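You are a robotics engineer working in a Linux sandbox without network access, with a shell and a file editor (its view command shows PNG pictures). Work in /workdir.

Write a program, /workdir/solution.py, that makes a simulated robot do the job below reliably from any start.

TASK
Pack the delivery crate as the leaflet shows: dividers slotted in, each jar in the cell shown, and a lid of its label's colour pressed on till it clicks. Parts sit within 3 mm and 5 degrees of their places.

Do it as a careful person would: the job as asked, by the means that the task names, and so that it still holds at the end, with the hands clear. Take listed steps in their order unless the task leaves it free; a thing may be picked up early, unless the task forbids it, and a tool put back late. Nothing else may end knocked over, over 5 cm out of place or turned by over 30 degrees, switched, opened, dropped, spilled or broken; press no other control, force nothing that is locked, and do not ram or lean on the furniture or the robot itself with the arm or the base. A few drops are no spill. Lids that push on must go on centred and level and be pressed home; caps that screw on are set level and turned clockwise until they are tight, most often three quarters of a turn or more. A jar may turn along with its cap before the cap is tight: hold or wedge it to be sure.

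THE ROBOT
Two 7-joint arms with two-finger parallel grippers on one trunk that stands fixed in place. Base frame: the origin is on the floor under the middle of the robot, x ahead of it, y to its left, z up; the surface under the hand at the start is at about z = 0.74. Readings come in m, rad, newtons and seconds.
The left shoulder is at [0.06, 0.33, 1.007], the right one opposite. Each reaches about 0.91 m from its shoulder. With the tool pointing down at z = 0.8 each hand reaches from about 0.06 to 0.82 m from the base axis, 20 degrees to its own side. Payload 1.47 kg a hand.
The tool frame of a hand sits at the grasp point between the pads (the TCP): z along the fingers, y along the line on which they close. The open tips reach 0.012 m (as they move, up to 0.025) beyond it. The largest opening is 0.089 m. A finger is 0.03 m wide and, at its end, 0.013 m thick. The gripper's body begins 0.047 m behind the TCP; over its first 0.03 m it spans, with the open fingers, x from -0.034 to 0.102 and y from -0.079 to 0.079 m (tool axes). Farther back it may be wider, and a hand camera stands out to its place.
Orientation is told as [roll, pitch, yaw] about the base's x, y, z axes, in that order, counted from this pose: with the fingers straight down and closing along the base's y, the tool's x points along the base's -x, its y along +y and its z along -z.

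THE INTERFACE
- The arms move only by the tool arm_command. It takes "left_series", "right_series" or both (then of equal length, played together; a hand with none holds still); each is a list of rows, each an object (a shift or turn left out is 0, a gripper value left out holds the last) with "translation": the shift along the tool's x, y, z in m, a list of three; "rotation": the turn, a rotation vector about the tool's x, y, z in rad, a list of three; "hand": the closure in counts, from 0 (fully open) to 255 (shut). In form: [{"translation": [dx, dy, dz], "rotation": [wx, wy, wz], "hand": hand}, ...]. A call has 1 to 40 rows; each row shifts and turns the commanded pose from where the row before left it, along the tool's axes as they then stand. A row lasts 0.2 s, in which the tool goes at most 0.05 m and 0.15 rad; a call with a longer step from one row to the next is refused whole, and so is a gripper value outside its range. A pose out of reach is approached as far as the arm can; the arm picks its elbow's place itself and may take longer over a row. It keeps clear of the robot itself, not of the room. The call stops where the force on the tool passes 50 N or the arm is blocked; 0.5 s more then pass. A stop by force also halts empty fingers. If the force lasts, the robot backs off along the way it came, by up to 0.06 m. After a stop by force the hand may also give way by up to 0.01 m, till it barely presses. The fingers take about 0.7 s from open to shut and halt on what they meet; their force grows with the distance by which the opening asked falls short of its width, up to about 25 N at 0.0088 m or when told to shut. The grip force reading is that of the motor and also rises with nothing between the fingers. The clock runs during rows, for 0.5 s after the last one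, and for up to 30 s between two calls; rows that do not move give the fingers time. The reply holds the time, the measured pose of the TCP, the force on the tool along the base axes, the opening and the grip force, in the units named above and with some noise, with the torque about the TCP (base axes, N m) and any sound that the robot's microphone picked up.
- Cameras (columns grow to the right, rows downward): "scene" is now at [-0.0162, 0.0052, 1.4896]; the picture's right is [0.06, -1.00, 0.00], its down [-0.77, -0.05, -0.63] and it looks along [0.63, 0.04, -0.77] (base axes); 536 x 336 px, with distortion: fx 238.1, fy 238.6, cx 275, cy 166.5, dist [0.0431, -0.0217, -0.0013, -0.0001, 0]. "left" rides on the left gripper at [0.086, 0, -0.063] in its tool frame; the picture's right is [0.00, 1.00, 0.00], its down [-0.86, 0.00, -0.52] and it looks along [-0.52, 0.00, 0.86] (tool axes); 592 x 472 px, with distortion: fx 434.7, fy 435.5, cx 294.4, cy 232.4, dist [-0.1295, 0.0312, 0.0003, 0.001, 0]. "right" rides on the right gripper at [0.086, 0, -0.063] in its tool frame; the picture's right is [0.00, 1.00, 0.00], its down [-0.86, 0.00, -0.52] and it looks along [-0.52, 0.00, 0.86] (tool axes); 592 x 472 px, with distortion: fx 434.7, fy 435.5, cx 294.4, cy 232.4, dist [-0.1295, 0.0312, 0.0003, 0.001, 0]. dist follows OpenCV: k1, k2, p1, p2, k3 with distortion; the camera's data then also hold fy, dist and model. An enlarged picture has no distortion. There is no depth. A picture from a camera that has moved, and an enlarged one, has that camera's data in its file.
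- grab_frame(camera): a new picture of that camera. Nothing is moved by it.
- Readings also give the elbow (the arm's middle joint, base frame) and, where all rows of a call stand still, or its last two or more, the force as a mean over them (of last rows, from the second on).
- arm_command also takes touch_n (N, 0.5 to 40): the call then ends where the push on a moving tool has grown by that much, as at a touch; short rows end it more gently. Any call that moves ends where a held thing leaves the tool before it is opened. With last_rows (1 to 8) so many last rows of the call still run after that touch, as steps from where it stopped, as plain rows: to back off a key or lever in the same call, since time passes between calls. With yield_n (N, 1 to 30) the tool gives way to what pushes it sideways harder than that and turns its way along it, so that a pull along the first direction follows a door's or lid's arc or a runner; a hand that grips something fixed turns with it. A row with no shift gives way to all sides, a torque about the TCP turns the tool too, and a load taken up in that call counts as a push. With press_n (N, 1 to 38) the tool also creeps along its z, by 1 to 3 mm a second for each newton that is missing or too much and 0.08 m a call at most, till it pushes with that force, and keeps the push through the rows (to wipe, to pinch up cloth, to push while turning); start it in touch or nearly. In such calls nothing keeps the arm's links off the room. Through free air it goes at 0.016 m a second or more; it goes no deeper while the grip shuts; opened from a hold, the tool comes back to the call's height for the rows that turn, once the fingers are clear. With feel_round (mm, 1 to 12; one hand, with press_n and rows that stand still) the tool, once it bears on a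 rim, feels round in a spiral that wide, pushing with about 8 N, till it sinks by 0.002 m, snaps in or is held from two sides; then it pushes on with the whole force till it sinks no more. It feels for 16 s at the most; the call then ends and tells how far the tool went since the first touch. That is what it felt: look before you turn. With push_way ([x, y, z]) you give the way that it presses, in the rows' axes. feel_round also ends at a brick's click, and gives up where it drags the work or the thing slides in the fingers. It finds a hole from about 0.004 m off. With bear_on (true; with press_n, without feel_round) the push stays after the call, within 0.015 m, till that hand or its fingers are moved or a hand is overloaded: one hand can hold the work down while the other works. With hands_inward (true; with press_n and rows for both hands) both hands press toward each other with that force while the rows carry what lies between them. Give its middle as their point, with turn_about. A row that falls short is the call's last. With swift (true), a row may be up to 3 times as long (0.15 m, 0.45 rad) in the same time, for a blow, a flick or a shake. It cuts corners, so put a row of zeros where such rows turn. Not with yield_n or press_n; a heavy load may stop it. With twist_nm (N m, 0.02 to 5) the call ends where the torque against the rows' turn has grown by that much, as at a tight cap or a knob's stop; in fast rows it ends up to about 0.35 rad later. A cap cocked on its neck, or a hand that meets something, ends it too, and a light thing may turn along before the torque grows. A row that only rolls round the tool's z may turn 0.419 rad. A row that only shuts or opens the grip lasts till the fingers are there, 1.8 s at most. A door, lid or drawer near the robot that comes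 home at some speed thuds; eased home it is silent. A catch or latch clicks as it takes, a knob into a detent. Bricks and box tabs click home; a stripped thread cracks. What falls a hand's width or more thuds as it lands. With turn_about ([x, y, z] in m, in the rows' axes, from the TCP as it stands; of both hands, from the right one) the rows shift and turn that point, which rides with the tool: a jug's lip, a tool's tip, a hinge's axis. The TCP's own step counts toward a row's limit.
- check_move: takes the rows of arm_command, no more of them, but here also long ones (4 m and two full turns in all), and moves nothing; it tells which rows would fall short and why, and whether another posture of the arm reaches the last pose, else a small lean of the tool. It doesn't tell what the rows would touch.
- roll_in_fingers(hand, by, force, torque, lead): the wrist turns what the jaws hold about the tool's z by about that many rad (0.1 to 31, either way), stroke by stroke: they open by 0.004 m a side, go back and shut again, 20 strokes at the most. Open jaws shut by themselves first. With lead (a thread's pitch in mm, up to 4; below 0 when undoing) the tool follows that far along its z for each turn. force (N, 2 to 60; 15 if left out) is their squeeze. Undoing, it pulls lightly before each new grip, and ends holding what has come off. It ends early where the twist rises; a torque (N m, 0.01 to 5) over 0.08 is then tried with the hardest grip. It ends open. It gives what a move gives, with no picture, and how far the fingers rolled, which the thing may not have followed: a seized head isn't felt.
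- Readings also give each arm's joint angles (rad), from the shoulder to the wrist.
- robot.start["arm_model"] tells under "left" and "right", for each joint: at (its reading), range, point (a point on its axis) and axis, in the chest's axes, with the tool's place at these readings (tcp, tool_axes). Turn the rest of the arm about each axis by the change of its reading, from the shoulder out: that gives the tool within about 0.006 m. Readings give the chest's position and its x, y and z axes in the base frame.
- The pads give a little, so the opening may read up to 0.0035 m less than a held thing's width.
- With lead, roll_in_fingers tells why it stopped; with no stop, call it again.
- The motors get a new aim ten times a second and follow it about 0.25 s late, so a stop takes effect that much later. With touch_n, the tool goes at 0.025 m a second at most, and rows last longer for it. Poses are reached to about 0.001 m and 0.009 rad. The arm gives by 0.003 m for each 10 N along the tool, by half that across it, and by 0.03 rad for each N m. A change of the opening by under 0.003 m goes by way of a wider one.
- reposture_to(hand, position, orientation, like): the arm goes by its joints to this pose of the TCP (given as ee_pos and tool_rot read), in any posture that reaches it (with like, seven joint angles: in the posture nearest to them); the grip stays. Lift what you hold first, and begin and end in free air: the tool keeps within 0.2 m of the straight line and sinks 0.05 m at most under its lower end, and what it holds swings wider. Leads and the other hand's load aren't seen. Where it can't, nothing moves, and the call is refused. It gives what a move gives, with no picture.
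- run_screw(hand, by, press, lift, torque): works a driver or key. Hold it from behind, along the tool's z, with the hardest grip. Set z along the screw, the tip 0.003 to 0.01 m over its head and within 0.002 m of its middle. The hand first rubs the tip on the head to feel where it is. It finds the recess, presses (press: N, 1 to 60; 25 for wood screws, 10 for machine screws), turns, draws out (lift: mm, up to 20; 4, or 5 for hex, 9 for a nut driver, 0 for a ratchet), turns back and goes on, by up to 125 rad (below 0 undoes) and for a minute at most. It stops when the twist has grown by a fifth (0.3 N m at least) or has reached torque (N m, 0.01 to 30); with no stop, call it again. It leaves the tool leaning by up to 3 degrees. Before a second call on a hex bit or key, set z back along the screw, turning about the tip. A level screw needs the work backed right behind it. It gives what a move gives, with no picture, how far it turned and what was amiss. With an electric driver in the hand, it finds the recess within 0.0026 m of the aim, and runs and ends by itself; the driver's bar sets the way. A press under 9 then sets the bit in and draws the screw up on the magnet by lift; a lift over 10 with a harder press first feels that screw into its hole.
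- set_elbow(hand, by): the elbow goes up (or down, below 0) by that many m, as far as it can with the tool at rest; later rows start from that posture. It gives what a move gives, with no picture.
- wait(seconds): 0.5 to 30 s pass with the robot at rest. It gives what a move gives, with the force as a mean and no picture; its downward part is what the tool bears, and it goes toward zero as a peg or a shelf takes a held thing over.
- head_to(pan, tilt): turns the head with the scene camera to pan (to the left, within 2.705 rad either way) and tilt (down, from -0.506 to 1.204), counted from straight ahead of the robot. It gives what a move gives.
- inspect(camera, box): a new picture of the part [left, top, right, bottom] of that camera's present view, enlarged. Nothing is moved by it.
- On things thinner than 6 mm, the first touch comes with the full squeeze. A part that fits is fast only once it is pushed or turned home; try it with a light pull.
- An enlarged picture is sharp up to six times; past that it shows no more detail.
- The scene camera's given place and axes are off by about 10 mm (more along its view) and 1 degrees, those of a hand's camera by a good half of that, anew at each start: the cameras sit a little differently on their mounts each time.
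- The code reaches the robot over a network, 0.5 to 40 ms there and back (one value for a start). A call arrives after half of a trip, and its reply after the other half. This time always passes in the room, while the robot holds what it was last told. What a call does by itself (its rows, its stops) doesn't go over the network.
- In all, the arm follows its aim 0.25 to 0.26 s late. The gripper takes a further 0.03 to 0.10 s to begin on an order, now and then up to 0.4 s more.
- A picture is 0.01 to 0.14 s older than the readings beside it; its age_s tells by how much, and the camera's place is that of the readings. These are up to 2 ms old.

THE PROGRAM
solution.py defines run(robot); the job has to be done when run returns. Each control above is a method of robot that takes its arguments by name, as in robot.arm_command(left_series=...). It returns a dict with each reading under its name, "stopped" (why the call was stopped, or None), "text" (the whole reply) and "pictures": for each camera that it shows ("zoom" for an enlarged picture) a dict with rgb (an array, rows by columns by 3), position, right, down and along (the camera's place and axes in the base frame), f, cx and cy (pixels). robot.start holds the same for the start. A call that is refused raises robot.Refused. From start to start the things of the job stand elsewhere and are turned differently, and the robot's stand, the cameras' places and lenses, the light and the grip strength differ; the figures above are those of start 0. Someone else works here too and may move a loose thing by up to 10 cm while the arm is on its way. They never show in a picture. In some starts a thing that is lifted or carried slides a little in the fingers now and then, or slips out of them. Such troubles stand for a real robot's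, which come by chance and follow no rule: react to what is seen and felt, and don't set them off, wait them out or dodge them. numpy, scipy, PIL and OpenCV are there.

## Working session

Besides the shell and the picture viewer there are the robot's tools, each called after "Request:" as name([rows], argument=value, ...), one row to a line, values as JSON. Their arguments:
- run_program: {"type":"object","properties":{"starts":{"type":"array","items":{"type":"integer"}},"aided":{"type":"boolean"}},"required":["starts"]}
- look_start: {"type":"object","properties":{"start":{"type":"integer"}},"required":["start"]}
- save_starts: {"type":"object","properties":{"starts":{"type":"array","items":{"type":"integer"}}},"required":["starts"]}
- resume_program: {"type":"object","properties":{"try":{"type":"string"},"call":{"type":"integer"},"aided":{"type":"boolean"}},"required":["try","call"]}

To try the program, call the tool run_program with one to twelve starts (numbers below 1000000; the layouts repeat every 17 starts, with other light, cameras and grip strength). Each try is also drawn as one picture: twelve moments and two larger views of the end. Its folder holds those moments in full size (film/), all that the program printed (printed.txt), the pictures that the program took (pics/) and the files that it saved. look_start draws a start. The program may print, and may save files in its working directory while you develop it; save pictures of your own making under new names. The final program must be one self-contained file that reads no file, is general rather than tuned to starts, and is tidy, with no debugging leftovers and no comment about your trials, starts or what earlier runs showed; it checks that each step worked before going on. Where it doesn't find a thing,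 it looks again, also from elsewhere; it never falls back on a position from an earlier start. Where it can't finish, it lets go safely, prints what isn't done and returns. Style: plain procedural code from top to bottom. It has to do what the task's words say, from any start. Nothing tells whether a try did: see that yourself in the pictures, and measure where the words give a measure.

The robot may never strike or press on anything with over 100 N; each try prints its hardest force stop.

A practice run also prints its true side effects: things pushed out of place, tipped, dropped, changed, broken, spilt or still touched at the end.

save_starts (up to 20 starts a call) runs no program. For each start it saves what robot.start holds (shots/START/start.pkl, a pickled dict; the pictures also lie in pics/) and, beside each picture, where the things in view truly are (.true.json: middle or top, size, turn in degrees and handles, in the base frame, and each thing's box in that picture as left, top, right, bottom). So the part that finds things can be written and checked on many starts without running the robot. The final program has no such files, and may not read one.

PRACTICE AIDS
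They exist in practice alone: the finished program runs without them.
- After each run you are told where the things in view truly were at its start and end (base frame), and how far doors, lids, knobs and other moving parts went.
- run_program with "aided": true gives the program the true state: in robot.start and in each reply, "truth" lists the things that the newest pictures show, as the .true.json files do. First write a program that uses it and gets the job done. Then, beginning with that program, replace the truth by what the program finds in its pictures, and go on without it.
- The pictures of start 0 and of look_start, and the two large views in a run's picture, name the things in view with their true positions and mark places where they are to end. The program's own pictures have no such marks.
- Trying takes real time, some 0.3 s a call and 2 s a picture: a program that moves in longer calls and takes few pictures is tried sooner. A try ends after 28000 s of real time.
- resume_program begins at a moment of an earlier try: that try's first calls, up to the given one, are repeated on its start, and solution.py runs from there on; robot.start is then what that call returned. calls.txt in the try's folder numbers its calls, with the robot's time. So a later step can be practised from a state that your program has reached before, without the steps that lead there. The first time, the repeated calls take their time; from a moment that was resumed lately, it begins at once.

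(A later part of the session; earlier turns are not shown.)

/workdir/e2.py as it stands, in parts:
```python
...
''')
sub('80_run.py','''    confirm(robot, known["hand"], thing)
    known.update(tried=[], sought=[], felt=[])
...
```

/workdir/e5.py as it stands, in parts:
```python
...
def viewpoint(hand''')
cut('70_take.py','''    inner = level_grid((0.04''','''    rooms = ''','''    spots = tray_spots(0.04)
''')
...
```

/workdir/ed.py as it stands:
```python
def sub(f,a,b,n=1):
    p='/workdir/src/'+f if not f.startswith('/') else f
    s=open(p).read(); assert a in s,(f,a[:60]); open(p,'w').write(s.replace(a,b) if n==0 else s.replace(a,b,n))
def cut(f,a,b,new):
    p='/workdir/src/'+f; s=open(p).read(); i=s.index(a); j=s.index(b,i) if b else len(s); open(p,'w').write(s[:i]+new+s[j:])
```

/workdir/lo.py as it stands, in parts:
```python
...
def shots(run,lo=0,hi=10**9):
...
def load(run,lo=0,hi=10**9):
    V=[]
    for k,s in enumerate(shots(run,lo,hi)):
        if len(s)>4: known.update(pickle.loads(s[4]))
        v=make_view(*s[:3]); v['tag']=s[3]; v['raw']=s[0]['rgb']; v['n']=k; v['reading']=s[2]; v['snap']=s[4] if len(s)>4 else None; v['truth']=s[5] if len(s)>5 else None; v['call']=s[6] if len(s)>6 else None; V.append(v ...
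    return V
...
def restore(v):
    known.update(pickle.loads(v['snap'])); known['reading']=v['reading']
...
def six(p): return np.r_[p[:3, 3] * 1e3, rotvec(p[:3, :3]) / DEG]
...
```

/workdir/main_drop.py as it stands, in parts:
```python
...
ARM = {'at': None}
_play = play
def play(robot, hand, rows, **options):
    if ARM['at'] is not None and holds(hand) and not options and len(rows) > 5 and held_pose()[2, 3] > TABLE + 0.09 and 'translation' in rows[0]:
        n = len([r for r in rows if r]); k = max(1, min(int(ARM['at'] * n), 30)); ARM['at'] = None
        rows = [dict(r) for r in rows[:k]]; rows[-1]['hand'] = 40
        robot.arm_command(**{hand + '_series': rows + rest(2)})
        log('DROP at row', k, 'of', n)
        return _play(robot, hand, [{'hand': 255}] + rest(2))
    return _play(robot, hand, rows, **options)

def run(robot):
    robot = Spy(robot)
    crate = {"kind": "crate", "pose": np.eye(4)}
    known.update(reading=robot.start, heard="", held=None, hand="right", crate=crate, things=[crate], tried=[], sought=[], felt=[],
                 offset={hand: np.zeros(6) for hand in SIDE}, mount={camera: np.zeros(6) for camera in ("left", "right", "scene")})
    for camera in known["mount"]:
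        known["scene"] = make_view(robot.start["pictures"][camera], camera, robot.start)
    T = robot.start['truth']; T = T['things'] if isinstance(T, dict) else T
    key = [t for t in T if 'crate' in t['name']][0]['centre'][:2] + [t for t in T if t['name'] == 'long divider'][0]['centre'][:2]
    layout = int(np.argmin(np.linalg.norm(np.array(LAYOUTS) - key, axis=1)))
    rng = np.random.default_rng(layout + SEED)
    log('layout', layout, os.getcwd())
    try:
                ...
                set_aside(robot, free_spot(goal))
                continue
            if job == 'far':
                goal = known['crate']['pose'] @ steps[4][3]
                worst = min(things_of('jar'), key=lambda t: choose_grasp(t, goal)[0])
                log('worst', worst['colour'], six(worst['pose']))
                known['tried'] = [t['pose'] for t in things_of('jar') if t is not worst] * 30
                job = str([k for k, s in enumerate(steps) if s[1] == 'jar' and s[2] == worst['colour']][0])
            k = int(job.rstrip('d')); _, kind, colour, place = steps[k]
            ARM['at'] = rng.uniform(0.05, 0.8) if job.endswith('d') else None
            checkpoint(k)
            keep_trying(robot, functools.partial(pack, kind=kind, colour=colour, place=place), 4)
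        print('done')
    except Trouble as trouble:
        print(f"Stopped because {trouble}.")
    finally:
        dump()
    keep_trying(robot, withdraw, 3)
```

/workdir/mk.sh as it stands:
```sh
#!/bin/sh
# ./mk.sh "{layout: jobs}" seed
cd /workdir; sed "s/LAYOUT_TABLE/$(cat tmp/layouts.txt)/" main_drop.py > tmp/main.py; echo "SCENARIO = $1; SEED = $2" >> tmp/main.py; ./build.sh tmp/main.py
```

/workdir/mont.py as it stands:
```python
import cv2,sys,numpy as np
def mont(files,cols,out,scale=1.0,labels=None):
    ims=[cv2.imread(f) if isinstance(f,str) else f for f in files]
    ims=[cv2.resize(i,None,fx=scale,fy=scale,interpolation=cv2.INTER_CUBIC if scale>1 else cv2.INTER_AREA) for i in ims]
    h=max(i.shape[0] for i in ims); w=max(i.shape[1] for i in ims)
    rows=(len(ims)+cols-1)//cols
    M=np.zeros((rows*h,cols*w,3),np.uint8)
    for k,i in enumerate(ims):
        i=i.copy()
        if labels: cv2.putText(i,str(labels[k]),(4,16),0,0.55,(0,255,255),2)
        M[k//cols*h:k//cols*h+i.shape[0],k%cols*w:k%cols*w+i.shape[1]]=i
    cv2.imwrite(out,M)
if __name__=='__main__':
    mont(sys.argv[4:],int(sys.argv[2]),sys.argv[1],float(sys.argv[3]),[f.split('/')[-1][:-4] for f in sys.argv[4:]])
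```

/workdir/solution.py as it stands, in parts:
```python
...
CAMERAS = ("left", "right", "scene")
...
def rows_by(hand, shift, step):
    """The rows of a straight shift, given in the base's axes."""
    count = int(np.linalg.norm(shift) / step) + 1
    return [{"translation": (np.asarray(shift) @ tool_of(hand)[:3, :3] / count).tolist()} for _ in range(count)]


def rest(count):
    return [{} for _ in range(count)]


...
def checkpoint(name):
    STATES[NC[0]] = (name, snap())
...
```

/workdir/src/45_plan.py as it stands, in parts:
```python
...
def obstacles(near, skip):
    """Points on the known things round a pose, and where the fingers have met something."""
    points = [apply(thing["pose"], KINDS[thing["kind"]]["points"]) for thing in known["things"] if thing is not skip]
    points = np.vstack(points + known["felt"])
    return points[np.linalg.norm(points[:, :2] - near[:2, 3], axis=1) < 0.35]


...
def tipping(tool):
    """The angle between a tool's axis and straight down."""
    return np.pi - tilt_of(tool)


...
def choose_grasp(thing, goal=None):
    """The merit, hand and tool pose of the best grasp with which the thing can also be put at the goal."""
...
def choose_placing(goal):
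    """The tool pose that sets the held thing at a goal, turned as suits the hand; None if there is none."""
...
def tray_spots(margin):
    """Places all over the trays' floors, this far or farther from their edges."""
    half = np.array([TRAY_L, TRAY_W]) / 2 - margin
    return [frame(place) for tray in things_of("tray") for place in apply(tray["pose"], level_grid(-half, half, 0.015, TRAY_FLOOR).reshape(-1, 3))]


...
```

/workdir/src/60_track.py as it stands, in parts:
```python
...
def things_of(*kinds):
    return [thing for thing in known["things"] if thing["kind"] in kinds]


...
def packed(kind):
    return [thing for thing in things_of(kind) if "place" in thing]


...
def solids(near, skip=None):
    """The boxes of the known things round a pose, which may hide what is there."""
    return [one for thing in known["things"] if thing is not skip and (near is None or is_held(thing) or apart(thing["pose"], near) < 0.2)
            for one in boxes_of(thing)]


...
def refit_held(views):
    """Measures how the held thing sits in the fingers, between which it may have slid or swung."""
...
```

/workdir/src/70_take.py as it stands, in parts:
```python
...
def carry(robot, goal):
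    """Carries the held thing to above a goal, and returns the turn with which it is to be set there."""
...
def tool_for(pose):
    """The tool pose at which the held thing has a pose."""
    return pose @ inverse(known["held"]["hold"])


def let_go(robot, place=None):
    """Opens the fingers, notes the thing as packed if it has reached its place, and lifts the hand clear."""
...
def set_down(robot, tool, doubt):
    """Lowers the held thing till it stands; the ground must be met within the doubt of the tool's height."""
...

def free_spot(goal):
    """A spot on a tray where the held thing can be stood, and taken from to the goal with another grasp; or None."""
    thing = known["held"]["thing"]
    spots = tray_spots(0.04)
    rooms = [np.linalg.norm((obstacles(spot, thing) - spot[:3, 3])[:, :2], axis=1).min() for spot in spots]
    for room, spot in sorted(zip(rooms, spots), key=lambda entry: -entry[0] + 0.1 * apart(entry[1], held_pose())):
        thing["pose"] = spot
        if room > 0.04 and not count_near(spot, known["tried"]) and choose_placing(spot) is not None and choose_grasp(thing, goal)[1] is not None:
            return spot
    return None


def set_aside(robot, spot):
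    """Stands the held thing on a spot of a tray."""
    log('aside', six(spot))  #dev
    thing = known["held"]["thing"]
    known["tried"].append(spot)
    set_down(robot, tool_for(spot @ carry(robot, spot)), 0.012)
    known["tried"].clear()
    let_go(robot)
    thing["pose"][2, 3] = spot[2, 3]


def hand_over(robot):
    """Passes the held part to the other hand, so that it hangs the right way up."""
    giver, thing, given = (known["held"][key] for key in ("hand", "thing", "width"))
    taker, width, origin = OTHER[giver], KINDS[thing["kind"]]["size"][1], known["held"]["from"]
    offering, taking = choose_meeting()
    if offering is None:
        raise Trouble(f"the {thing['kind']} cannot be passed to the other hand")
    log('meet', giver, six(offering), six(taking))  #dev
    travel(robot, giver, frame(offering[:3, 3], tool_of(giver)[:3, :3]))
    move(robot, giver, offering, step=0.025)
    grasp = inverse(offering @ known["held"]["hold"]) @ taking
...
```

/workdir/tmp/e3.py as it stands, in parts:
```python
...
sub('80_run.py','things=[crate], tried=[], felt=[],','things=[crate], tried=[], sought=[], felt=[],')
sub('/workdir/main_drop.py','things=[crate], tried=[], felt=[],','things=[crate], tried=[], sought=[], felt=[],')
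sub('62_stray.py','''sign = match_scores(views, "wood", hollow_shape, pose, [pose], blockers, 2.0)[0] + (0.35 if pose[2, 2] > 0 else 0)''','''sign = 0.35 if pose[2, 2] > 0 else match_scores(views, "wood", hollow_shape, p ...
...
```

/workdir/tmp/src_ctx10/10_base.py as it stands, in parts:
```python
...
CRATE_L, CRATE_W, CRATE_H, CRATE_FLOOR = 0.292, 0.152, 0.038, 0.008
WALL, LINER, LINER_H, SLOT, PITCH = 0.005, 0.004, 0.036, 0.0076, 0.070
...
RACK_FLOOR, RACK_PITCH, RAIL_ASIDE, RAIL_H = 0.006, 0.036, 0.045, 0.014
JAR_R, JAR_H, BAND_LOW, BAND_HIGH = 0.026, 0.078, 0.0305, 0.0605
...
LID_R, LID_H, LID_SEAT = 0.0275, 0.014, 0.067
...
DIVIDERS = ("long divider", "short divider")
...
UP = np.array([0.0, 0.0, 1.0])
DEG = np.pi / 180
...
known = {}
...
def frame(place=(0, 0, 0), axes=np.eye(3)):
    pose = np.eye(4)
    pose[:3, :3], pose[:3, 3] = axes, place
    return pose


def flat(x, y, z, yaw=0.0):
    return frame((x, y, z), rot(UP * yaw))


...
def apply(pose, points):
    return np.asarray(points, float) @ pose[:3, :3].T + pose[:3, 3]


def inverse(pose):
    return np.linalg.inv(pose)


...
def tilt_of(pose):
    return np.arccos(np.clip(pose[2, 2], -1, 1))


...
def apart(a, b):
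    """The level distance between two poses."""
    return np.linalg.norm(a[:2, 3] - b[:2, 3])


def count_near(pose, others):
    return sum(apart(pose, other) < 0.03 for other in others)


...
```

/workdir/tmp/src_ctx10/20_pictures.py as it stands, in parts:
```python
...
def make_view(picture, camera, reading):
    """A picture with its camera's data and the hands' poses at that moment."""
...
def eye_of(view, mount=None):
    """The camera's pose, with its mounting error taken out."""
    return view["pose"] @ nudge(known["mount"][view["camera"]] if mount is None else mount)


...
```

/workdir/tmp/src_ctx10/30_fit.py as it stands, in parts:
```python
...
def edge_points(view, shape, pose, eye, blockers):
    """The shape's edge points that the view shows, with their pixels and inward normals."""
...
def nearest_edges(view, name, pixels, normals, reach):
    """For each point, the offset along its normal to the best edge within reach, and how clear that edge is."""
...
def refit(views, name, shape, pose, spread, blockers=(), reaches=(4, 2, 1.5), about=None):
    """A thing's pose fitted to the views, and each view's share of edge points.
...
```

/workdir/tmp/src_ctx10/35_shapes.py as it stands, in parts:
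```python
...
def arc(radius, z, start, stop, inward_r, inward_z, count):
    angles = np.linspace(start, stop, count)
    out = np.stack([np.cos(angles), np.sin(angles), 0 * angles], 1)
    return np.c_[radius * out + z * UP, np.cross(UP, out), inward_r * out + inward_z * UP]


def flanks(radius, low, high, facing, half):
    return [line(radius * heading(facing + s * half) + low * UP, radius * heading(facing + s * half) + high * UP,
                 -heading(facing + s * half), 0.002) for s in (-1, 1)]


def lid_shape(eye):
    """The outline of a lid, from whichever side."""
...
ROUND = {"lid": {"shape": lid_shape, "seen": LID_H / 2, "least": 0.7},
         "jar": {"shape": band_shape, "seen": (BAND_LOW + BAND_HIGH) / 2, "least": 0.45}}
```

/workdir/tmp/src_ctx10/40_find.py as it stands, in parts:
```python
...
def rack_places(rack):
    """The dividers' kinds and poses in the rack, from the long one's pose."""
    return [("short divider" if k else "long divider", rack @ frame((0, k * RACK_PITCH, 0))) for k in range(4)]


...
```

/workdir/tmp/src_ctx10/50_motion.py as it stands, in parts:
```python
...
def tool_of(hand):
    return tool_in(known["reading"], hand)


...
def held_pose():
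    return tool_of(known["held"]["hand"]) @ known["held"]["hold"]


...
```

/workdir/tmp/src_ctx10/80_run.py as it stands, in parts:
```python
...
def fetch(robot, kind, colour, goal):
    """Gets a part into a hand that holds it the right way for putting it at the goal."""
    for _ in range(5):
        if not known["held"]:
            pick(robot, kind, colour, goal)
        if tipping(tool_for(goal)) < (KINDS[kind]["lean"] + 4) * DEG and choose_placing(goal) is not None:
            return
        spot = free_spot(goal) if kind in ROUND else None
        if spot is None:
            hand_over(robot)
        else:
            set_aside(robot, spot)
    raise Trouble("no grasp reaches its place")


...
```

```bash
cd /workdir && cat > t67.py <<'E'
exec(open("lo.py").read())
import re
log=lambda *a:None
num=lambda s:np.array([float(x) for x in re.search(r'\[([^\]]*)\]',s)[1].split()])
for run in sorted(glob.glob('runs/021_*'))[int(sys.argv[1])::2]:
    L=open(run+'/log.txt').read().split('\n'); run=run[5:]; out=[]
    for s in shots(run):
        if s[3]!='over' or s[1]=='scene': continue
        known.update(pickle.loads(s[4])); known['reading']=s[2]
        h=known['held']
        if not h or h['thing']['kind']!='lid': continue
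        v=make_view(*s[:3]); th=h['thing']; tool=tool_of(h['hand']); pads=tool@frame(UP*0.012)
        refit_held([v]); pose=held_pose()
        p,sh=refit([v],th['colour'],lid_shape,pose,[0.003,0.0003,0.003,0.03,0.03,0.003],solids(pose,th),(3,2,1.5,1.5),pads)
        n=(inverse(tool)@p)[:3,2]
        i=next(i for i,l in enumerate(L) if l and int(l.split('#')[1].split()[0])>s[6] and ('thing lid' in l or 'TROUBLE' in l))
        np_=sum('press [' in l for l in L[max(0,i-9):i] if int(l.split('#')[1].split()[0])>s[6])
        e=(np.r_[num(L[i])[:2],0]@tool[:3,:3])[:2] if 'thing lid' in L[i] else [np.nan]*2
        print(run[-3:],s[6],th['colour'][:3],'w %.1f'%(s[2][h['hand']+'_width']*1e3),'roll %5.1f'%(n[1]/DEG),'pitch %5.1f'%(n[0]/DEG),'dy %5.2f'%(1e3*(inverse(tool)@p)[1,3]),'sh %.2f'%sh[0],'after %5.1f %5.1f'%tuple(e),'presses',np_,flush=True)
E
(python3 t67.py 0 > tmp/o0.txt 2>&1 &  python3 t67.py 1 > tmp/o1.txt 2>&1; wait); cat tmp/o0.txt tmp/o1.txt
```

```text
342 305 yel w 54.3 roll   0.2 pitch   0.9 dy -0.29 sh 0.87 after  -0.7  -0.6 presses 1
342 334 red w 54.9 roll   0.1 pitch   0.4 dy -0.11 sh 0.88 after  -1.0  -0.0 presses 1
342 367 gre w 54.3 roll   0.7 pitch  -0.2 dy -0.48 sh 0.92 after  -0.8  -0.5 presses 1
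342 393 blu w 54.2 roll   0.7 pitch   1.3 dy -0.56 sh 0.94 after  -0.2   0.3 presses 1
342 550 gre w 54.7 roll   0.6 pitch   1.0 dy -0.43 sh 0.81 after  -1.0  -0.1 presses 1
342 583 yel w 54.7 roll   0.5 pitch   0.4 dy -0.33 sh 0.88 after  -1.1   0.1 presses 1
342 611 blu w 54.0 roll   1.0 pitch   0.3 dy -0.47 sh 0.98 after  -0.6  -0.0 presses 1
342 646 red w 54.4 roll   0.7 pitch   0.6 dy -0.47 sh 0.96 after  -0.5  -0.2 presses 1
345 324 yel w 54.7 roll   0.3 pitch   0.9 dy  0.03 sh 0.85 after  -0.6   0.6 presses 1
345 353 red w 54.6 roll  -0.1 pitch   1.6 dy  0.07 sh 0.84 after   0.3   0.2 presses 1
345 383 gre w 54.7 roll   0.3 pitch   2.1 dy -0.15 sh 0.85 after   nan   nan presses 2
345 409 gre w 54.7 roll   0.4 pitch   2.1 dy -0.17 sh 0.84 after  -0.1   0.2 presses 1
345 456 blu w 54.7 roll   0.1 pitch   2.4 dy -0.11 sh 0.95 after   0.7   0.6 presses 1
345 624 gre w 54.8 roll   0.6 pitch   0.2 dy  0.01 sh 0.85 after  -1.1   0.6 presses 1
345 725 yel w 54.4 roll   0.6 pitch   0.3 dy  0.04 sh 0.82 after  -0.2  -0.0 presses 1
345 753 blu w 55.1 roll   0.2 pitch   0.3 dy  0.02 sh 0.84 after  -1.4  -0.2 presses 2
345 786 red w 55.1 roll   0.4 pitch  10.4 dy  0.07 sh 0.83 after  -0.8  -0.2 presses 1
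349 356 yel w 54.4 roll   0.4 pitch   0.0 dy  0.03 sh 0.84 after  -1.4  -0.2 presses 1
349 387 red w 54.1 roll   0.5 pitch  -0.0 dy  0.00 sh 0.92 after  -1.2   0.2 presses 1
349 415 gre w 54.4 roll   0.1 pitch  -0.1 dy  0.00 sh 0.82 after  -1.2  -0.2 presses 2
349 444 blu w 54.9 roll  -0.4 pitch   1.0 dy  0.49 sh 0.79 after  -0.8  -0.3 presses 1
349 606 gre w 53.7 roll  -0.0 pitch   0.3 dy  0.09 sh 0.97 after  -1.1  -0.1 presses 1
349 646 yel w 54.8 roll  -0.0 pitch  -0.2 dy  0.24 sh 0.77 after  -0.5  -0.4 presses 1
349 674 blu w 54.4 roll   0.1 pitch   0.8 dy  0.12 sh 0.88 after  -1.2   0.3 presses 1
349 702 red w 54.8 roll  -0.1 pitch  14.9 dy  0.05 sh 0.76 after  -0.8  -0.0 presses 2
352 318 yel w 54.9 roll  -0.7 pitch   0.5 dy  0.58 sh 0.90 after  -2.1   0.5 presses 1
352 349 red w 55.0 roll   0.0 pitch   0.4 dy  0.44 sh 0.80 after  -2.1   0.2 presses 2
352 381 gre w 54.7 roll  -0.4 pitch   0.5 dy  0.56 sh 0.87 after  -1.0   0.6 presses 1
352 410 blu w 54.4 roll   0.8 pitch   0.9 dy  0.31 sh 0.96 after  -0.9   0.1 presses 1
352 574 gre w 54.8 roll  -0.5 pitch   5.9 dy  0.67 sh 0.92 after  -0.7   0.6 presses 1
352 600 yel w 54.6 roll   0.1 pitch   0.8 dy  0.51 sh 0.84 after  -0.9   0.5 presses 1
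352 636 blu w 54.9 roll  -0.5 pitch  -0.0 dy  0.76 sh 0.67 after   nan   nan presses 2
352 656 blu w 54.9 roll  -0.4 pitch   0.0 dy  0.71 sh 0.68 after   nan   nan presses 6
352 694 blu w 54.9 roll  -0.3 pitch  -0.1 dy  0.59 sh 0.66 after  -2.3  -0.6 presses 4
352 753 red w 54.3 roll   0.1 pitch  16.5 dy  0.25 sh 0.69 after  -0.2  -0.4 presses 1
354 395 blu w 54.5 roll  -0.0 pitch   1.1 dy  0.55 sh 0.84 after  -1.2   0.5 presses 1
354 466 gre w 54.4 roll  -0.1 pitch   7.0 dy  0.37 sh 0.79 after  -0.6   1.2 presses 1
354 494 red w 54.2 roll   0.2 pitch   0.2 dy  0.32 sh 0.91 after  -1.6   0.4 presses 1
354 523 yel w 54.7 roll  -0.2 pitch   1.3 dy  0.50 sh 0.87 after   0.5   0.7 presses 1
354 666 red w 54.8 roll  -0.2 pitch  17.8 dy  0.43 sh 0.78 after  -1.3   0.2 presses 1
354 749 blu w 54.6 roll  -0.9 pitch   0.0 dy  0.54 sh 0.85 after  -1.3  -0.0 presses 2
354 841 yel w 54.8 roll   0.2 pitch   1.3 dy  0.31 sh 0.66 after  -0.7   0.5 presses 1
354 917 gre w 54.9 roll   0.1 pitch   0.6 dy  0.27 sh 0.76 after  -1.0   0.5 presses 1
341 359 yel w 54.5 roll  -0.1 pitch   0.9 dy  0.53 sh 0.90 after  -0.2   0.0 presses 1
341 385 red w 54.5 roll   0.4 pitch   0.4 dy  0.35 sh 0.89 after  -1.1   0.2 presses 1
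341 413 gre w 54.9 roll   0.9 pitch   2.1 dy  0.02 sh 0.74 after   0.5  -0.1 presses 2
341 445 blu w 54.9 roll   0.5 pitch   1.6 dy  0.18 sh 0.83 after  -0.1   0.4 presses 1
341 595 gre w 54.4 roll  -0.1 pitch   0.9 dy  0.33 sh 0.81 after  -0.0  -0.1 presses 1
341 624 yel w 55.0 roll   0.1 pitch   1.0 dy  0.36 sh 0.76 after  -0.4   0.4 presses 1
341 652 blu w 54.9 roll   0.6 pitch   1.3 dy  0.10 sh 0.78 after  -0.3   0.3 presses 1
341 681 red w 54.4 roll   0.4 pitch   0.8 dy  0.17 sh 0.87 after  -0.1   0.2 presses 1
343 311 yel w 54.9 roll   0.0 pitch   0.9 dy  0.68 sh 0.94 after  -0.9  -0.2 presses 1
343 338 red w 54.6 roll   0.9 pitch   1.3 dy  0.39 sh 0.81 after  -1.2  -0.3 presses 1
343 364 gre w 54.4 roll  -0.1 pitch   0.8 dy  0.48 sh 0.88 after  -0.3   0.2 presses 1
343 390 blu w 54.7 roll  -0.1 pitch   1.5 dy  0.70 sh 0.89 after  -0.3  -0.2 presses 1
343 576 gre w 54.7 roll   0.6 pitch   1.1 dy  0.44 sh 0.87 after  -1.1   0.1 presses 1
343 602 yel w 54.3 roll   0.1 pitch   1.0 dy  0.63 sh 0.80 after  -1.7   0.4 presses 1
343 628 blu w 54.7 roll   0.7 pitch   1.3 dy  0.46 sh 0.85 after  -1.6   0.4 presses 1
343 654 red w 54.8 roll   0.5 pitch  11.0 dy  0.39 sh 0.87 after  -1.6  -0.3 presses 1
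347 339 yel w 54.4 roll   0.1 pitch  -0.3 dy  0.05 sh 0.91 after  -2.1  -0.0 presses 2
347 374 red w 54.7 roll   0.3 pitch   0.7 dy  0.13 sh 0.91 after  -1.0  -0.1 presses 1
347 401 gre w 54.6 roll   0.6 pitch  -0.2 dy -0.18 sh 0.98 after  -1.6  -0.9 presses 1
347 427 blu w 54.1 roll   0.4 pitch   1.1 dy -0.43 sh 0.92 after  -0.4   0.3 presses 1
347 556 gre w 54.9 roll   0.8 pitch  10.7 dy -0.51 sh 0.90 after  -0.9  -0.5 presses 1
347 585 yel w 55.0 roll   0.2 pitch   1.5 dy  0.01 sh 0.91 after  -0.8  -0.5 presses 1
347 613 blu w 54.5 roll  -0.5 pitch   1.1 dy  0.24 sh 0.80 after  -0.9   0.5 presses 1
347 640 red w 54.3 roll   0.6 pitch   1.2 dy  0.03 sh 0.96 after  -0.4   0.0 presses 1
351 305 yel w 54.5 roll  -0.4 pitch   0.8 dy -0.27 sh 0.82 after  -0.5   0.3 presses 1
351 336 red w 54.5 roll  -0.1 pitch   0.6 dy -0.33 sh 0.82 after  -0.8   0.1 presses 1
351 364 gre w 54.6 roll  -0.1 pitch   0.2 dy -0.31 sh 0.93 after  -0.6  -0.0 presses 1
351 395 blu w 54.7 roll  -1.0 pitch   0.5 dy -0.19 sh 0.87 after  -0.7   0.6 presses 1
351 545 gre w 54.2 roll   0.5 pitch   0.4 dy -0.40 sh 0.81 after  -1.4  -0.1 presses 1
351 571 yel w 54.3 roll   0.8 pitch  -0.2 dy -0.31 sh 0.85 after  -2.1   0.1 presses 1
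351 602 blu w 54.5 roll  -0.5 pitch   0.9 dy -0.43 sh 0.93 after  -1.1   0.8 presses 1
351 631 red w 54.4 roll   0.1 pitch   0.0 dy -0.38 sh 0.92 after  -0.3  -0.4 presses 1
353 347 yel w 54.6 roll   0.1 pitch   0.7 dy  0.26 sh 0.88 after  -0.5  -0.2 presses 1
353 373 red w 54.2 roll   0.1 pitch   0.6 dy  0.29 sh 0.93 after  -0.8  -0.1 presses 1
353 399 gre w 54.7 roll   0.5 pitch  -0.6 dy  0.30 sh 0.89 after  -1.1  -0.2 presses 1
353 425 blu w 55.0 roll   0.1 pitch   1.0 dy  0.29 sh 0.86 after  -0.1   0.1 presses 1
353 591 gre w 54.7 roll   0.2 pitch  -0.1 dy  0.30 sh 0.93 after  -2.7  -0.7 presses 2
353 643 yel w 54.6 roll  -0.1 pitch   0.5 dy  0.41 sh 0.93 after  -0.7  -0.0 presses 1
353 670 blu w 55.1 roll  -0.0 pitch  -0.2 dy  0.40 sh 0.90 after  -1.6   0.1 presses 1
353 699 red w 54.3 roll  -0.2 pitch  11.9 dy  0.49 sh 0.84 after  -0.6   0.5 presses 1
```

```bash
cd /workdir && grep -n -B0 -A14 -E "def lid_shape|def flanks|def arc" src/35_shapes.py; sed -n 1,78p src/20_pictures.py; sed -n 108,133p src/20_pictures.py; grep -n -A32 "def calibrate" src/40_find.py
```

```text
80:def arc(radius, z, start, stop, inward_r, inward_z, count):
81-    angles = np.linspace(start, stop, count)
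82-    out = np.stack([np.cos(angles), np.sin(angles), 0 * angles], 1)
83-    return np.c_[radius * out + z * UP, np.cross(UP, out), inward_r * out + inward_z * UP]
84-
85-
86:def flanks(radius, low, high, facing, half):
87-    return [line(radius * heading(facing + s * half) + low * UP, radius * heading(facing + s * half) + high * UP,
88-                 -heading(facing + s * half), 0.002) for s in (-1, 1)]
89-
90-
91:def lid_shape(eye):
92-    """The outline of a lid, from whichever side."""
93-    facing, half = np.arctan2(eye[1], eye[0]), np.arccos(min(1, LID_R / max(np.hypot(eye[0], eye[1]), 1e-6)))
94-    bevel, way = 0.0004, 1 if eye[2] > LID_H / 2 else -1
95-    near, far = (LID_H / 2 + s * way * (LID_H / 2 - bevel) for s in (1, -1))
96-    edges = [arc(LID_R - bevel, near, facing + half, facing + 2 * np.pi - half, -1, -way, int(70 - 22 * half))]
97-    if half > 0.3:
98-        edges += [arc(LID_R - bevel, far, facing - half, facing + half, -1, way, int(22 * half))]
99-    return np.vstack(edges + (flanks(LID_R, 0.001, LID_H - 0.001, facing, half) if half > 1.0 else []))
100-
101-
102-def band_shape(eye):
103-    """The upper and lower edge of a jar's label."""
104-    facing, half = np.arctan2(eye[1], eye[0]), np.arccos(min(0.9, JAR_R / max(np.hypot(eye[0], eye[1]), 1e-6)))
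105-    return np.vstack([arc(JAR_R, z, facing - 0.85 * half, facing + 0.85 * half, 0, way, 40) for z, way in ((BAND_LOW, 1), (BAND_HIGH, -1))])
# ---------------------------------------------------------------- pictures

def make_view(picture, camera, reading):
    """A picture with its camera's data and the hands' poses at that moment."""
    u, _, vt = np.linalg.svd(np.array([picture["right"], picture["down"], picture["along"]]).T)
    view = {"camera": camera, "pose": frame(picture["position"], u @ vt),
            "rgb": cv2.GaussianBlur(((picture["rgb"] / 255) ** 2 * known["balance"][camera]).astype(np.float32), (0, 0), 0.7),
            "focal": np.array([picture["f"], picture.get("fy", picture["f"])]),
            "centre": np.array([picture["cx"], picture["cy"]]),
            "dist": np.array(picture.get("dist", np.zeros(5)), float),
            "tools": {hand: tool_in(reading, hand) for hand in SIDE},
            "widths": {hand: reading[hand + "_width"] for hand in SIDE},
            "elbows": {hand: np.array(reading[hand + "_elbow"]) for hand in SIDE}}
    if camera in SIDE:
        # A hand camera's data are finer than the tool's readings, and tell those readings' offset.
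        tool = view["pose"] @ inverse(frame(CAMERA_AT, rot((0, -CAMERA_TIP, 0)) @ rot(UP * np.pi / 2)))
        read = view["tools"][camera]
        known["offset"][camera] += 0.3 * np.r_[tool[:3, 3] - read[:3, 3], rotvec(tool[:3, :3] @ read[:3, :3].T)]
        view["tools"][camera] = tool
    return view


def tool_in(reading, hand):
    offset = known["offset"][hand]
    axes = rot(offset[3:]) @ Rotation.from_euler("xyz", reading[hand + "_tool_rot"]).as_matrix() @ DOWN
    return frame(reading[hand + "_ee_pos"] + offset[:3], axes)


def eye_of(view, mount=None):
    """The camera's pose, with its mounting error taken out."""
    return view["pose"] @ nudge(known["mount"][view["camera"]] if mount is None else mount)


def project(view, points, eye=None):
    q = apply(inverse(eye_of(view) if eye is None else eye), points)
    depth = np.maximum(q[..., 2], 1e-4)
    x, y = q[..., 0] / depth, q[..., 1] / depth
    k1, k2, p1, p2, _ = view["dist"]
    r = np.minimum(x * x + y * y, 2.0)
    gain = 1 + k1 * r + k2 * r * r
    bent = np.stack([x * gain + 2 * p1 * x * y + p2 * (r + 2 * x * x),
                     y * gain + 2 * p2 * x * y + p1 * (r + 2 * y * y)], -1)
    return bent * view["focal"] + view["centre"]


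def on_level(view, pixels, z):
    """Where the pixels' rays meet the level z."""
    lens = np.array([[view["focal"][0], 0, view["centre"][0]], [0, view["focal"][1], view["centre"][1]], [0, 0, 1]])
    plain = cv2.undistortPoints(np.asarray(pixels, float).reshape(-1, 1, 2), lens, view["dist"]).reshape(-1, 2)
    eye = eye_of(view)
    rays = np.c_[plain, np.ones(len(plain))] @ eye[:3, :3].T
    return eye[:3, 3] + rays * ((z - eye[2, 3]) / np.minimum(rays[:, 2], -1e-3))[:, None]


def in_picture(view, pixels, margin=3):
    rows, columns = view["rgb"].shape[:2]
    return ((pixels > margin) & (pixels < np.array([columns, rows]) - 1 - margin)).all(-1)


def sample(image, pixels):
    """The image's values at pixels given as an array of any shape."""
    spots = [pixels[..., 1], pixels[..., 0]]
    if image.ndim == 2:
        return ndimage.map_coordinates(image, spots, order=1, mode="nearest")
    return np.stack([sample(image[..., k], pixels) for k in range(image.shape[2])], -1)


def hidden(points, eye, boxes):
    """Which points lie behind one of the boxes, seen from the eye's place."""
    behind = np.zeros(len(points), bool)
    for pose, half in boxes:
        start = apply(inverse(pose), points)
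        way = apply(inverse(pose), eye) - start
        way[np.abs(way) < 1e-9] = 1e-9
        a, b = (-half - start) / way, (half - start) / way
        behind |= np.maximum(np.minimum(a, b).max(1), 0) < np.minimum(np.maximum(a, b).min(1), 1)
    return behind

def channel(view, name):
    """An image in which the named kind of thing stands out. Its brightness is linear where edges must be exact."""
    if name not in view:
        light = view["rgb"].sum(-1) + 0.01
        r, g, b = np.moveaxis(np.sqrt(view["rgb"]), -1, 0)
        if name == "light":
            image = cv2.GaussianBlur(light, (0, 0), 3)
        elif name == "wood":
            image = 0.5 * light
        elif name == "any":
            image = view["rgb"] * np.array([0.8, 1.0, 1.4], np.float32)
        elif name == "glass":
            levels = np.log(view["rgb"] + 0.006)
            image = 0.15 * levels.mean(-1) - 0.3 * levels.std(-1)
        elif name == "board":
            image = np.clip(np.minimum(r - g - 1.1 * (g - b), 3.5 * (g - b) - (r - g)) / (r + g + b + 0.08) * 14, 0, 1)
        elif name.endswith(" tint"):
            image = {"red": r - g - 0.8 * np.abs(g - b), "yellow": np.minimum(g, r) - b - 0.5 * (r - g).clip(0),
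                     "green": g - np.maximum(r, b), "blue": b - np.maximum(r, g)}[name.split()[0]] / (r + g + b + 0.08)
        else:
            image = {"red": 1.12 * r - g - 0.8 * np.abs(g - b), "yellow": 1.12 * np.minimum(g, r) - b - 0.5 * (r - g).clip(0),
                     "green": 1.12 * g - np.maximum(r, b), "blue": 1.12 * b - np.maximum(r, g)}[name] / np.sqrt(np.median(light))
        view[name] = image
    return view[name]


78:def calibrate(views, crate, far):
79-    """Fits the crate's pose and the cameras' mounting errors together; returns the pose and each view's share."""
80-    cameras = sorted({view["camera"] for view in views})
81-    spread = [0.02, 0.02, 0.00005, 0.05]
82-    for camera in cameras:
83-        spread += [0.008, 0.008, 0.02] + [0.012] * 3 if camera == "scene" else [0.005, 0.005, 0.01] + [0.008] * 3
84-
85-    def placed(view):
86-        at = 4 + 6 * cameras.index(view["camera"])
87-        return lambda x: (shifted(crate, x[:3]) @ flat(0, 0, 0, x[3]), eye_of(view, x[at:at + 6]))
88-
89-    # Each view is first matched by itself; the common start is what agrees best with them all.
90-    marks = np.array([(x * CRATE_L / 2, y * CRATE_W / 2, CRATE_H) for x in (-1, 0, 1) for y in (-1, 1)])
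91-    goals = []
92-    for view in views:
93-        pose, share = match_crate(view, crate, far)
94-        if share > 0.75:
95-            goals.append((view, project(view, apply(pose, marks))))
96-
97-    def misses(x):
98-        parts = [(project(view, apply(placed(view)(x)[0], marks), placed(view)(x)[1]) - goal).ravel() for view, goal in goals]
99-        return np.concatenate(parts + [0.5 * x / spread])
100-
101-    start = optimize.least_squares(misses, np.zeros(len(spread)), x_scale=spread, loss="soft_l1").x
102-    x, shares = fit([(view, "wood", crate_shape, placed(view), ()) for view in views], spread, (3, 2, 1.5), start)
103-    for k, camera in enumerate(cameras):
104-        known["mount"][camera] = x[4 + 6 * k:10 + 6 * k]
105-    return placed(views[0])(x)[0], shares
106-
107-
108-def balance_colours(views, crate):
109-    """Notes the gains that take each camera's colour cast out, from how the crate's floor looks in it."""
110-    floor = apply(crate, level_grid((-0.1, -0.03), (0.1, 0.03), 0.005, CRATE_FLOOR).reshape(-1, 3))
```

```bash
cd /workdir && cat > t68.py <<'E'
exec(open("lo.py").read())
log=lambda *a:None
R=[]
for run in sorted(glob.glob('runs/017_*'))[int(sys.argv[1])::2]:
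    run=run[5:]; out=[]
    for s in shots(run):
        if s[3]!='over' or s[1]=='scene': continue
        known.update(pickle.loads(s[4])); known['reading']=s[2]
        h=known['held']
        if not h or h['thing']['kind']!='lid' or s[5] is None: continue
        T=s[5]['things'] if isinstance(s[5],dict) else s[5]
        v=make_view(*s[:3]); th=h['thing']; tool=tool_of(h['hand']); p0=held_pose()
        refit_held([v]); p=held_pose()
        tl=min((t for t in T if 'lid' in t['name']),key=lambda t:np.linalg.norm(np.array(t['centre'])-p[:3,3]))
        jar=min(packed('jar'),key=lambda j:apart(j['pose'],p))
        tj=min((t for t in T if 'label' in t['name']),key=lambda t:np.linalg.norm(np.array(t['centre'])-jar['pose'][:3,3]))
        f=lambda a,t:1e3*(a-t['centre'])@tool[:3,:3]
        r=np.r_[f(apply(p0,UP*LID_H/2),tl),f(apply(p,UP*LID_H/2),tl),f(apply(jar['pose'],UP*JAR_H/2),tj),1e3*apply(inverse(tool),tl['centre'])]
        out.append(r)
    out=np.array(out); print(run,len(out),'grip',np.median(out[:,:3],0),'refit',np.median(out[:,3:6],0),'jar',np.median(out[:,6:9],0),'true in tool',np.median(out[:,9:],0),'sd',out[:,3:6].std(0),flush=True)
E
(python3 t68.py 0 > tmp/o0.txt 2>&1 &  python3 t68.py 1 > tmp/o1.txt 2>&1; wait); cat tmp/o0.txt tmp/o1.txt
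```

```text
017_start102 9 grip [ -2.89   0.28 -41.12] refit [ -2.52   0.18 -41.19] jar [-0.25 -0.18 -0.03] true in tool [-0.39 -0.28 57.63] sd [ 45.9  106.7   34.26]
017_start104 8 grip [-54.39   0.64 -38.34] refit [-53.83   0.5  -39.09] jar [-0.4   0.08 -0.06] true in tool [54.3  -0.64 54.79] sd [55.07 34.65 19.34]
Traceback (most recent call last):
  File "/workdir/t68.py", line 20, in <module>
    out=np.array(out); print(run,len(out),'grip',np.median(out[:,:3],0),'refit',np.median(out[:,3:6],0),'jar',np.median(out[:,6:9],0),'true in tool',np.median(out[:,9:],0),'sd',out[:,3:6].std(0),flush=True)
                                                           ~~~^^^^^^
IndexError: too many indices for array: array is 1-dimensional, but 2 were indexed
017_start103 8 grip [-47.25   0.28 -38.97] refit [-46.77   0.12 -38.93] jar [-0.46 -0.23 -0.04] true in tool [46.7  -0.28 55.06] sd [33.47 31.54 19.51]
017_start105 8 grip [-27.88  38.92 -38.66] refit [-27.29  39.18 -39.06] jar [-0.53 -0.02  0.01] true in tool [ 28.76 -38.92  54.49] sd [65.39 55.47 19.08]
017_start109 9 grip [  0.39  -0.55 -39.78] refit [  0.47  -0.22 -38.1 ] jar [-0.26  0.24 -0.06] true in tool [ 0.12  0.55 56.69] sd [ 56.   104.72  35.35]
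017_start113 8 grip [-21.67   0.08 -38.34] refit [-21.11  -0.04 -39.57] jar [ 0.02 -0.26 -0.02] true in tool [21.36 -0.08 54.97] sd [39.67 35.28 19.31]
017_start115 9 grip [-42.64   9.14 -38.35] refit [-42.78   9.07 -38.82] jar [ 0.62  0.36 -0.  ] true in tool [41.8  -9.25 54.29] sd [80.18 30.02 40.69]
017_start117 8 grip [ -0.04  -0.62 -40.38] refit [  0.15  -0.29 -40.04] jar [-0.32  0.01 -0.01] true in tool [-1.71  0.62 56.8 ] sd [ 81.59 125.58  44.45]
```

```bash
cd /workdir && cat > t69.py <<'E'
exec(open("lo.py").read())
log=lambda *a:None
def mk(bt,bb,R=LID_R):
    def shape(eye):
        facing, half = np.arctan2(eye[1], eye[0]), np.arccos(min(1, R / max(np.hypot(eye[0], eye[1]), 1e-6)))
        edges = [arc(R - bt, LID_H-bt, facing + half, facing + 2 * np.pi - half, -1, -1, int(70 - 22 * half))]
        if half > 0.3: edges += [arc(R - bb, bb, facing - half, facing + half, -1, 1, int(22 * half))]
        return np.vstack(edges + (flanks(R, 0.001, LID_H - 0.001, facing, half) if half > 1.0 else []))
    return shape
D=[]
for run in sorted(glob.glob('runs/021_*'))[1:11]:
    run=run[5:]; n=0
    for s in shots(run,280,460):
        if s[3]!='over' or s[1]=='scene': continue
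        known.update(pickle.loads(s[4])); known['reading']=s[2]
        h=known['held']
        if not h or h['thing']['kind']!='lid': continue
        v=make_view(*s[:3]); th=h['thing']; tool=tool_of(h['hand']); p0=held_pose()
        if tipping(tool)>3*DEG: continue
        refit_held([v]); D.append((v,s[4],s[2],th['colour'],tool,held_pose(),p0))
print(len(D))
for bt,bb,R in [(.4,.4,27.5),(.4,0,27.5),(0,0,27.5),(0,.4,27.5),(.2,.2,27.5),(.7,0,27.5),(.2,0,27.5),(.4,.4,27.8),(.4,.1,27.8),(.2,-.3,27.5)]:
    o=[]
    for v,snap,rd,col,tool,pose,p0 in D:
        known.update(pickle.loads(snap)); known['reading']=rd; sh=mk(bt/1e3,bb/1e3,R/1e3); pads=tool@frame(UP*0.012)
        p,s=refit([v],col,sh,pose,[0.003,0.0003,0.003,0.002,0.03,0.003],(),(2,1.5,1.5),pads)
        _,px,nm=edge_points(v,sh,p,eye_of(v),()); off,cl=nearest_edges(v,col,px,nm,1.5); g=(cl>0.3)&(abs(off)<1.5)
        o.append(np.r_[1e3*((inverse(tool)@p)[:3,3]-(inverse(tool)@p0)[:3,3]),((inverse(tool)@p)[0,2]-(inverse(tool)@p0)[0,2])/DEG,(inverse(tool)@p)[0,2]/DEG,s[0],np.sqrt(np.mean(off[g]**2))])
    print(bt,bb,R,np.mean(o,0).round(3).tolist())
E
python3 t69.py
```

```text
38
0.4 0.4 27.5 [0.328, 0.125, -0.363, 0.755, 0.786, 0.858, 0.479]
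0.4 0 27.5 [-0.628, 0.139, 0.165, 0.504, 0.535, 0.897, 0.457]
0 0 27.5 [-0.962, 0.143, 0.942, 0.017, 0.048, 0.884, 0.479]
0 0.4 27.5 [-0.028, 0.136, 0.432, 0.298, 0.329, 0.846, 0.507]
0.2 0.2 27.5 [-0.362, 0.129, 0.338, 0.436, 0.467, 0.887, 0.469]
0.7 0 27.5 [-0.309, 0.147, -0.496, 0.801, 0.832, 0.871, 0.469]
0.2 0 27.5 [-0.829, 0.135, 0.593, 0.3, 0.331, 0.899, 0.461]
0.4 0.4 27.8 [-0.443, 0.137, 0.343, 0.722, 0.753, 0.885, 0.455]
0.4 0.1 27.8 [-1.194, 0.145, 0.773, 0.58, 0.611, 0.904, 0.445]
0.2 -0.3 27.5 [-1.15, 0.132, 0.805, 0.346, 0.377, 0.791, 0.499]
```

```bash
cd /workdir && cat > /tmp/e.py <<'E'
from ed import *
cut('35_shapes.py','def lid_shape(eye):','    return np.vstack(edges + (flanks(LID_R','''def lid_shape(eye):
    """The outline of a lid, from whichever side; its upper edge is rounded off."""
    facing, half = np.arctan2(eye[1], eye[0]), np.arccos(min(1, LID_R / max(np.hypot(eye[0], eye[1]), 1e-6)))
    bevel, way = 0.0004, 1 if eye[2] > LID_H / 2 else -1
    near, far = [(LID_R - bevel, LID_H - bevel), (LID_R, 0)][::way]
    edges = [arc(*near, facing + half, facing + 2 * np.pi - half, -1, -way, int(70 - 22 * half))]
    if half > 0.3:
        edges += [arc(*far, facing - half, facing + half, -1, way, int(22 * half))]
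''')
cut('70_take.py','def free_spot(goal):','def hand_over(robot):','''def free_spot(goal):
    """A spot where the held thing can be stood, and taken from to the goal with another grasp; or None.

    Jars and lids go on a tray, dividers into the rack.
    """
    thing, origin = known["held"]["thing"], known["held"]["from"]
    if thing["kind"] in ROUND:
        spots, need = tray_spots(0.04), 0.04
        rooms = [np.linalg.norm((obstacles(spot, thing) - spot[:3, 3])[:, :2], axis=1).min() for spot in spots]
    else:
        spots, need = [pose for _, pose in rack_places(things_of("rack")[0]["pose"])], 0.02
        spots = [origin if apart(spot, origin) < 0.003 and tilt_of(origin) < DEG else spot for spot in spots]
        rooms = [min([RACK_PITCH] + [apart(spot, other["pose"]) for other in things_of(*DIVIDERS) if other is not thing]) + (spot is origin)
                 for spot in spots]
    for room, spot in sorted(zip(rooms, spots), key=lambda entry: -entry[0] + 0.1 * apart(entry[1], held_pose())):
        thing["pose"] = spot
        if room > need and not count_near(spot, known["tried"]) and choose_placing(spot) is not None and choose_grasp(thing, goal)[1] is not None:
            return spot
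    return None


def set_aside(robot, spot):
    """Stands the held thing on a spot."""
    log('aside', six(spot))  #dev
    thing = known["held"]["thing"]
    known["tried"].append(spot)
    set_down(robot, tool_for(spot @ carry(robot, spot)), 0.012 if thing["kind"] in ROUND else 0.006)
    known["tried"].clear()
    let_go(robot)
    thing["pose"][2, 3] = spot[2, 3]


''')
sub('80_run.py','''        spot = free_spot(goal) if kind in ROUND else None
''','''        spot = free_spot(goal)
''')
E
python3 /tmp/e.py; cat > t60.py <<'E'
exec(open("lo.py").read())
V=load('021_start340',177,177); restore(V[0])
goal=known['crate']['pose']@flat(PITCH,0,CRATE_FLOOR,np.pi/2)
print(six(known['held']['from']), known['tried']); s=free_spot(goal); print(six(s))
th=known['held']['thing']
for _,p in rack_places(things_of('rack')[0]['pose']):
    th['pose']=p; m,h,t=choose_grasp(th,goal); print(six(p)[:3],m,h,tipping(t)/DEG, choose_placing(p) is not None)
E
python3 t60.py
```

```text
[754.13 -50.21 745.88   0.     0.   -89.27] []
[754.13 -50.21 745.88   0.     0.   -89.27]
[647.19 -49.69 745.91] 0.010430736317328071 right 1.2074182745060872e-06 True
[683.19 -49.56 745.9 ] 0.010333295519089116 right 1.2074182745060872e-06 True
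[719.19 -49.42 745.9 ] 0.009207226553830768 right 5.000000000000122 True
[755.18 -49.29 745.9 ] 0.002717037462146187 right 30.000000000000018 True
```

```bash
cd /workdir && cat > /tmp/e.py <<'E'
from ed import *
cut('70_take.py','def free_spot(goal):','def set_aside(robot, spot):','''def spare_spots(thing):
    """Where the held thing could be stood, the best first: on a tray, or for a divider in the rack."""
    if thing["kind"] in DIVIDERS:
        spots = [known["held"]["from"]] + [pose for _, pose in rack_places(things_of("rack")[0]["pose"])]
        taken = [other["pose"] for other in things_of(*DIVIDERS) if other is not thing]
        return [spot for spot in spots if tilt_of(spot) < DEG and not count_near(spot, taken)]
    spots = tray_spots(0.04)
    rooms = [np.linalg.norm((obstacles(spot, thing) - spot[:3, 3])[:, :2], axis=1).min() for spot in spots]
    return [spot for room, spot in sorted(zip(rooms, spots), key=lambda entry: 0.1 * apart(entry[1], held_pose()) - entry[0]) if room > 0.04]


def free_spot(goal):
    """A spot where the held thing can be stood, and taken from to the goal with another grasp; or None."""
    thing = known["held"]["thing"]
    for spot in spare_spots(thing):
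        thing["pose"] = spot
        if not count_near(spot, known["tried"]) and choose_placing(spot) is not None and choose_grasp(thing, goal)[1] is not None:
            return spot
    return None


''')
sub('/workdir/main_drop.py','''mount={camera: np.zeros(6) for camera in ("left", "right", "scene")})''','''mount={camera: np.zeros(6) for camera in ("left", "right", "scene")}, balance={camera: np.ones(3) for camera in CAMERAS})''')
sub('/workdir/main_drop.py','''def play(robot, hand, rows, **options):
''','''_carry = carry
def carry(robot, goal):
    if ARM.get('top') is not None:
        by, hand = ARM.pop('top'), known['held']['hand']
        _play(robot, hand, rows_by(hand, by, 0.01) + rest(2))
        robot.arm_command(**{hand + '_series': [{'hand': 40}] + rest(2)})
        log('DROP at top', by)
        _play(robot, hand, [{'hand': 255}] + rest(2))
    return _carry(robot, goal)
def play(robot, hand, rows, **options):
''')
sub('/workdir/main_drop.py','''k = int(job.rstrip('d'));''','''k = int(job.rstrip('ds'));''')
sub('/workdir/main_drop.py','''            checkpoint(k)
''','''            if job.endswith('s'): ARM['top'] = np.r_[rng.choice([-1, 1]) * rng.uniform(0.003, 0.012), rng.normal() * 0.004, rng.uniform(-0.03, 0)]
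            checkpoint(k)
''')
E
python3 /tmp/e.py; python3 t60.py | head -2; ./mk.sh "{k:'0s 1s 2s 3s' for k in range(17)}" 1; python3 -c "import ast;ast.parse(open('solution.py').read())"
```

```text
[754.13 -50.21 745.88   0.     0.   -89.27] []
[754.13 -50.21 745.88   0.     0.   -89.27]
```

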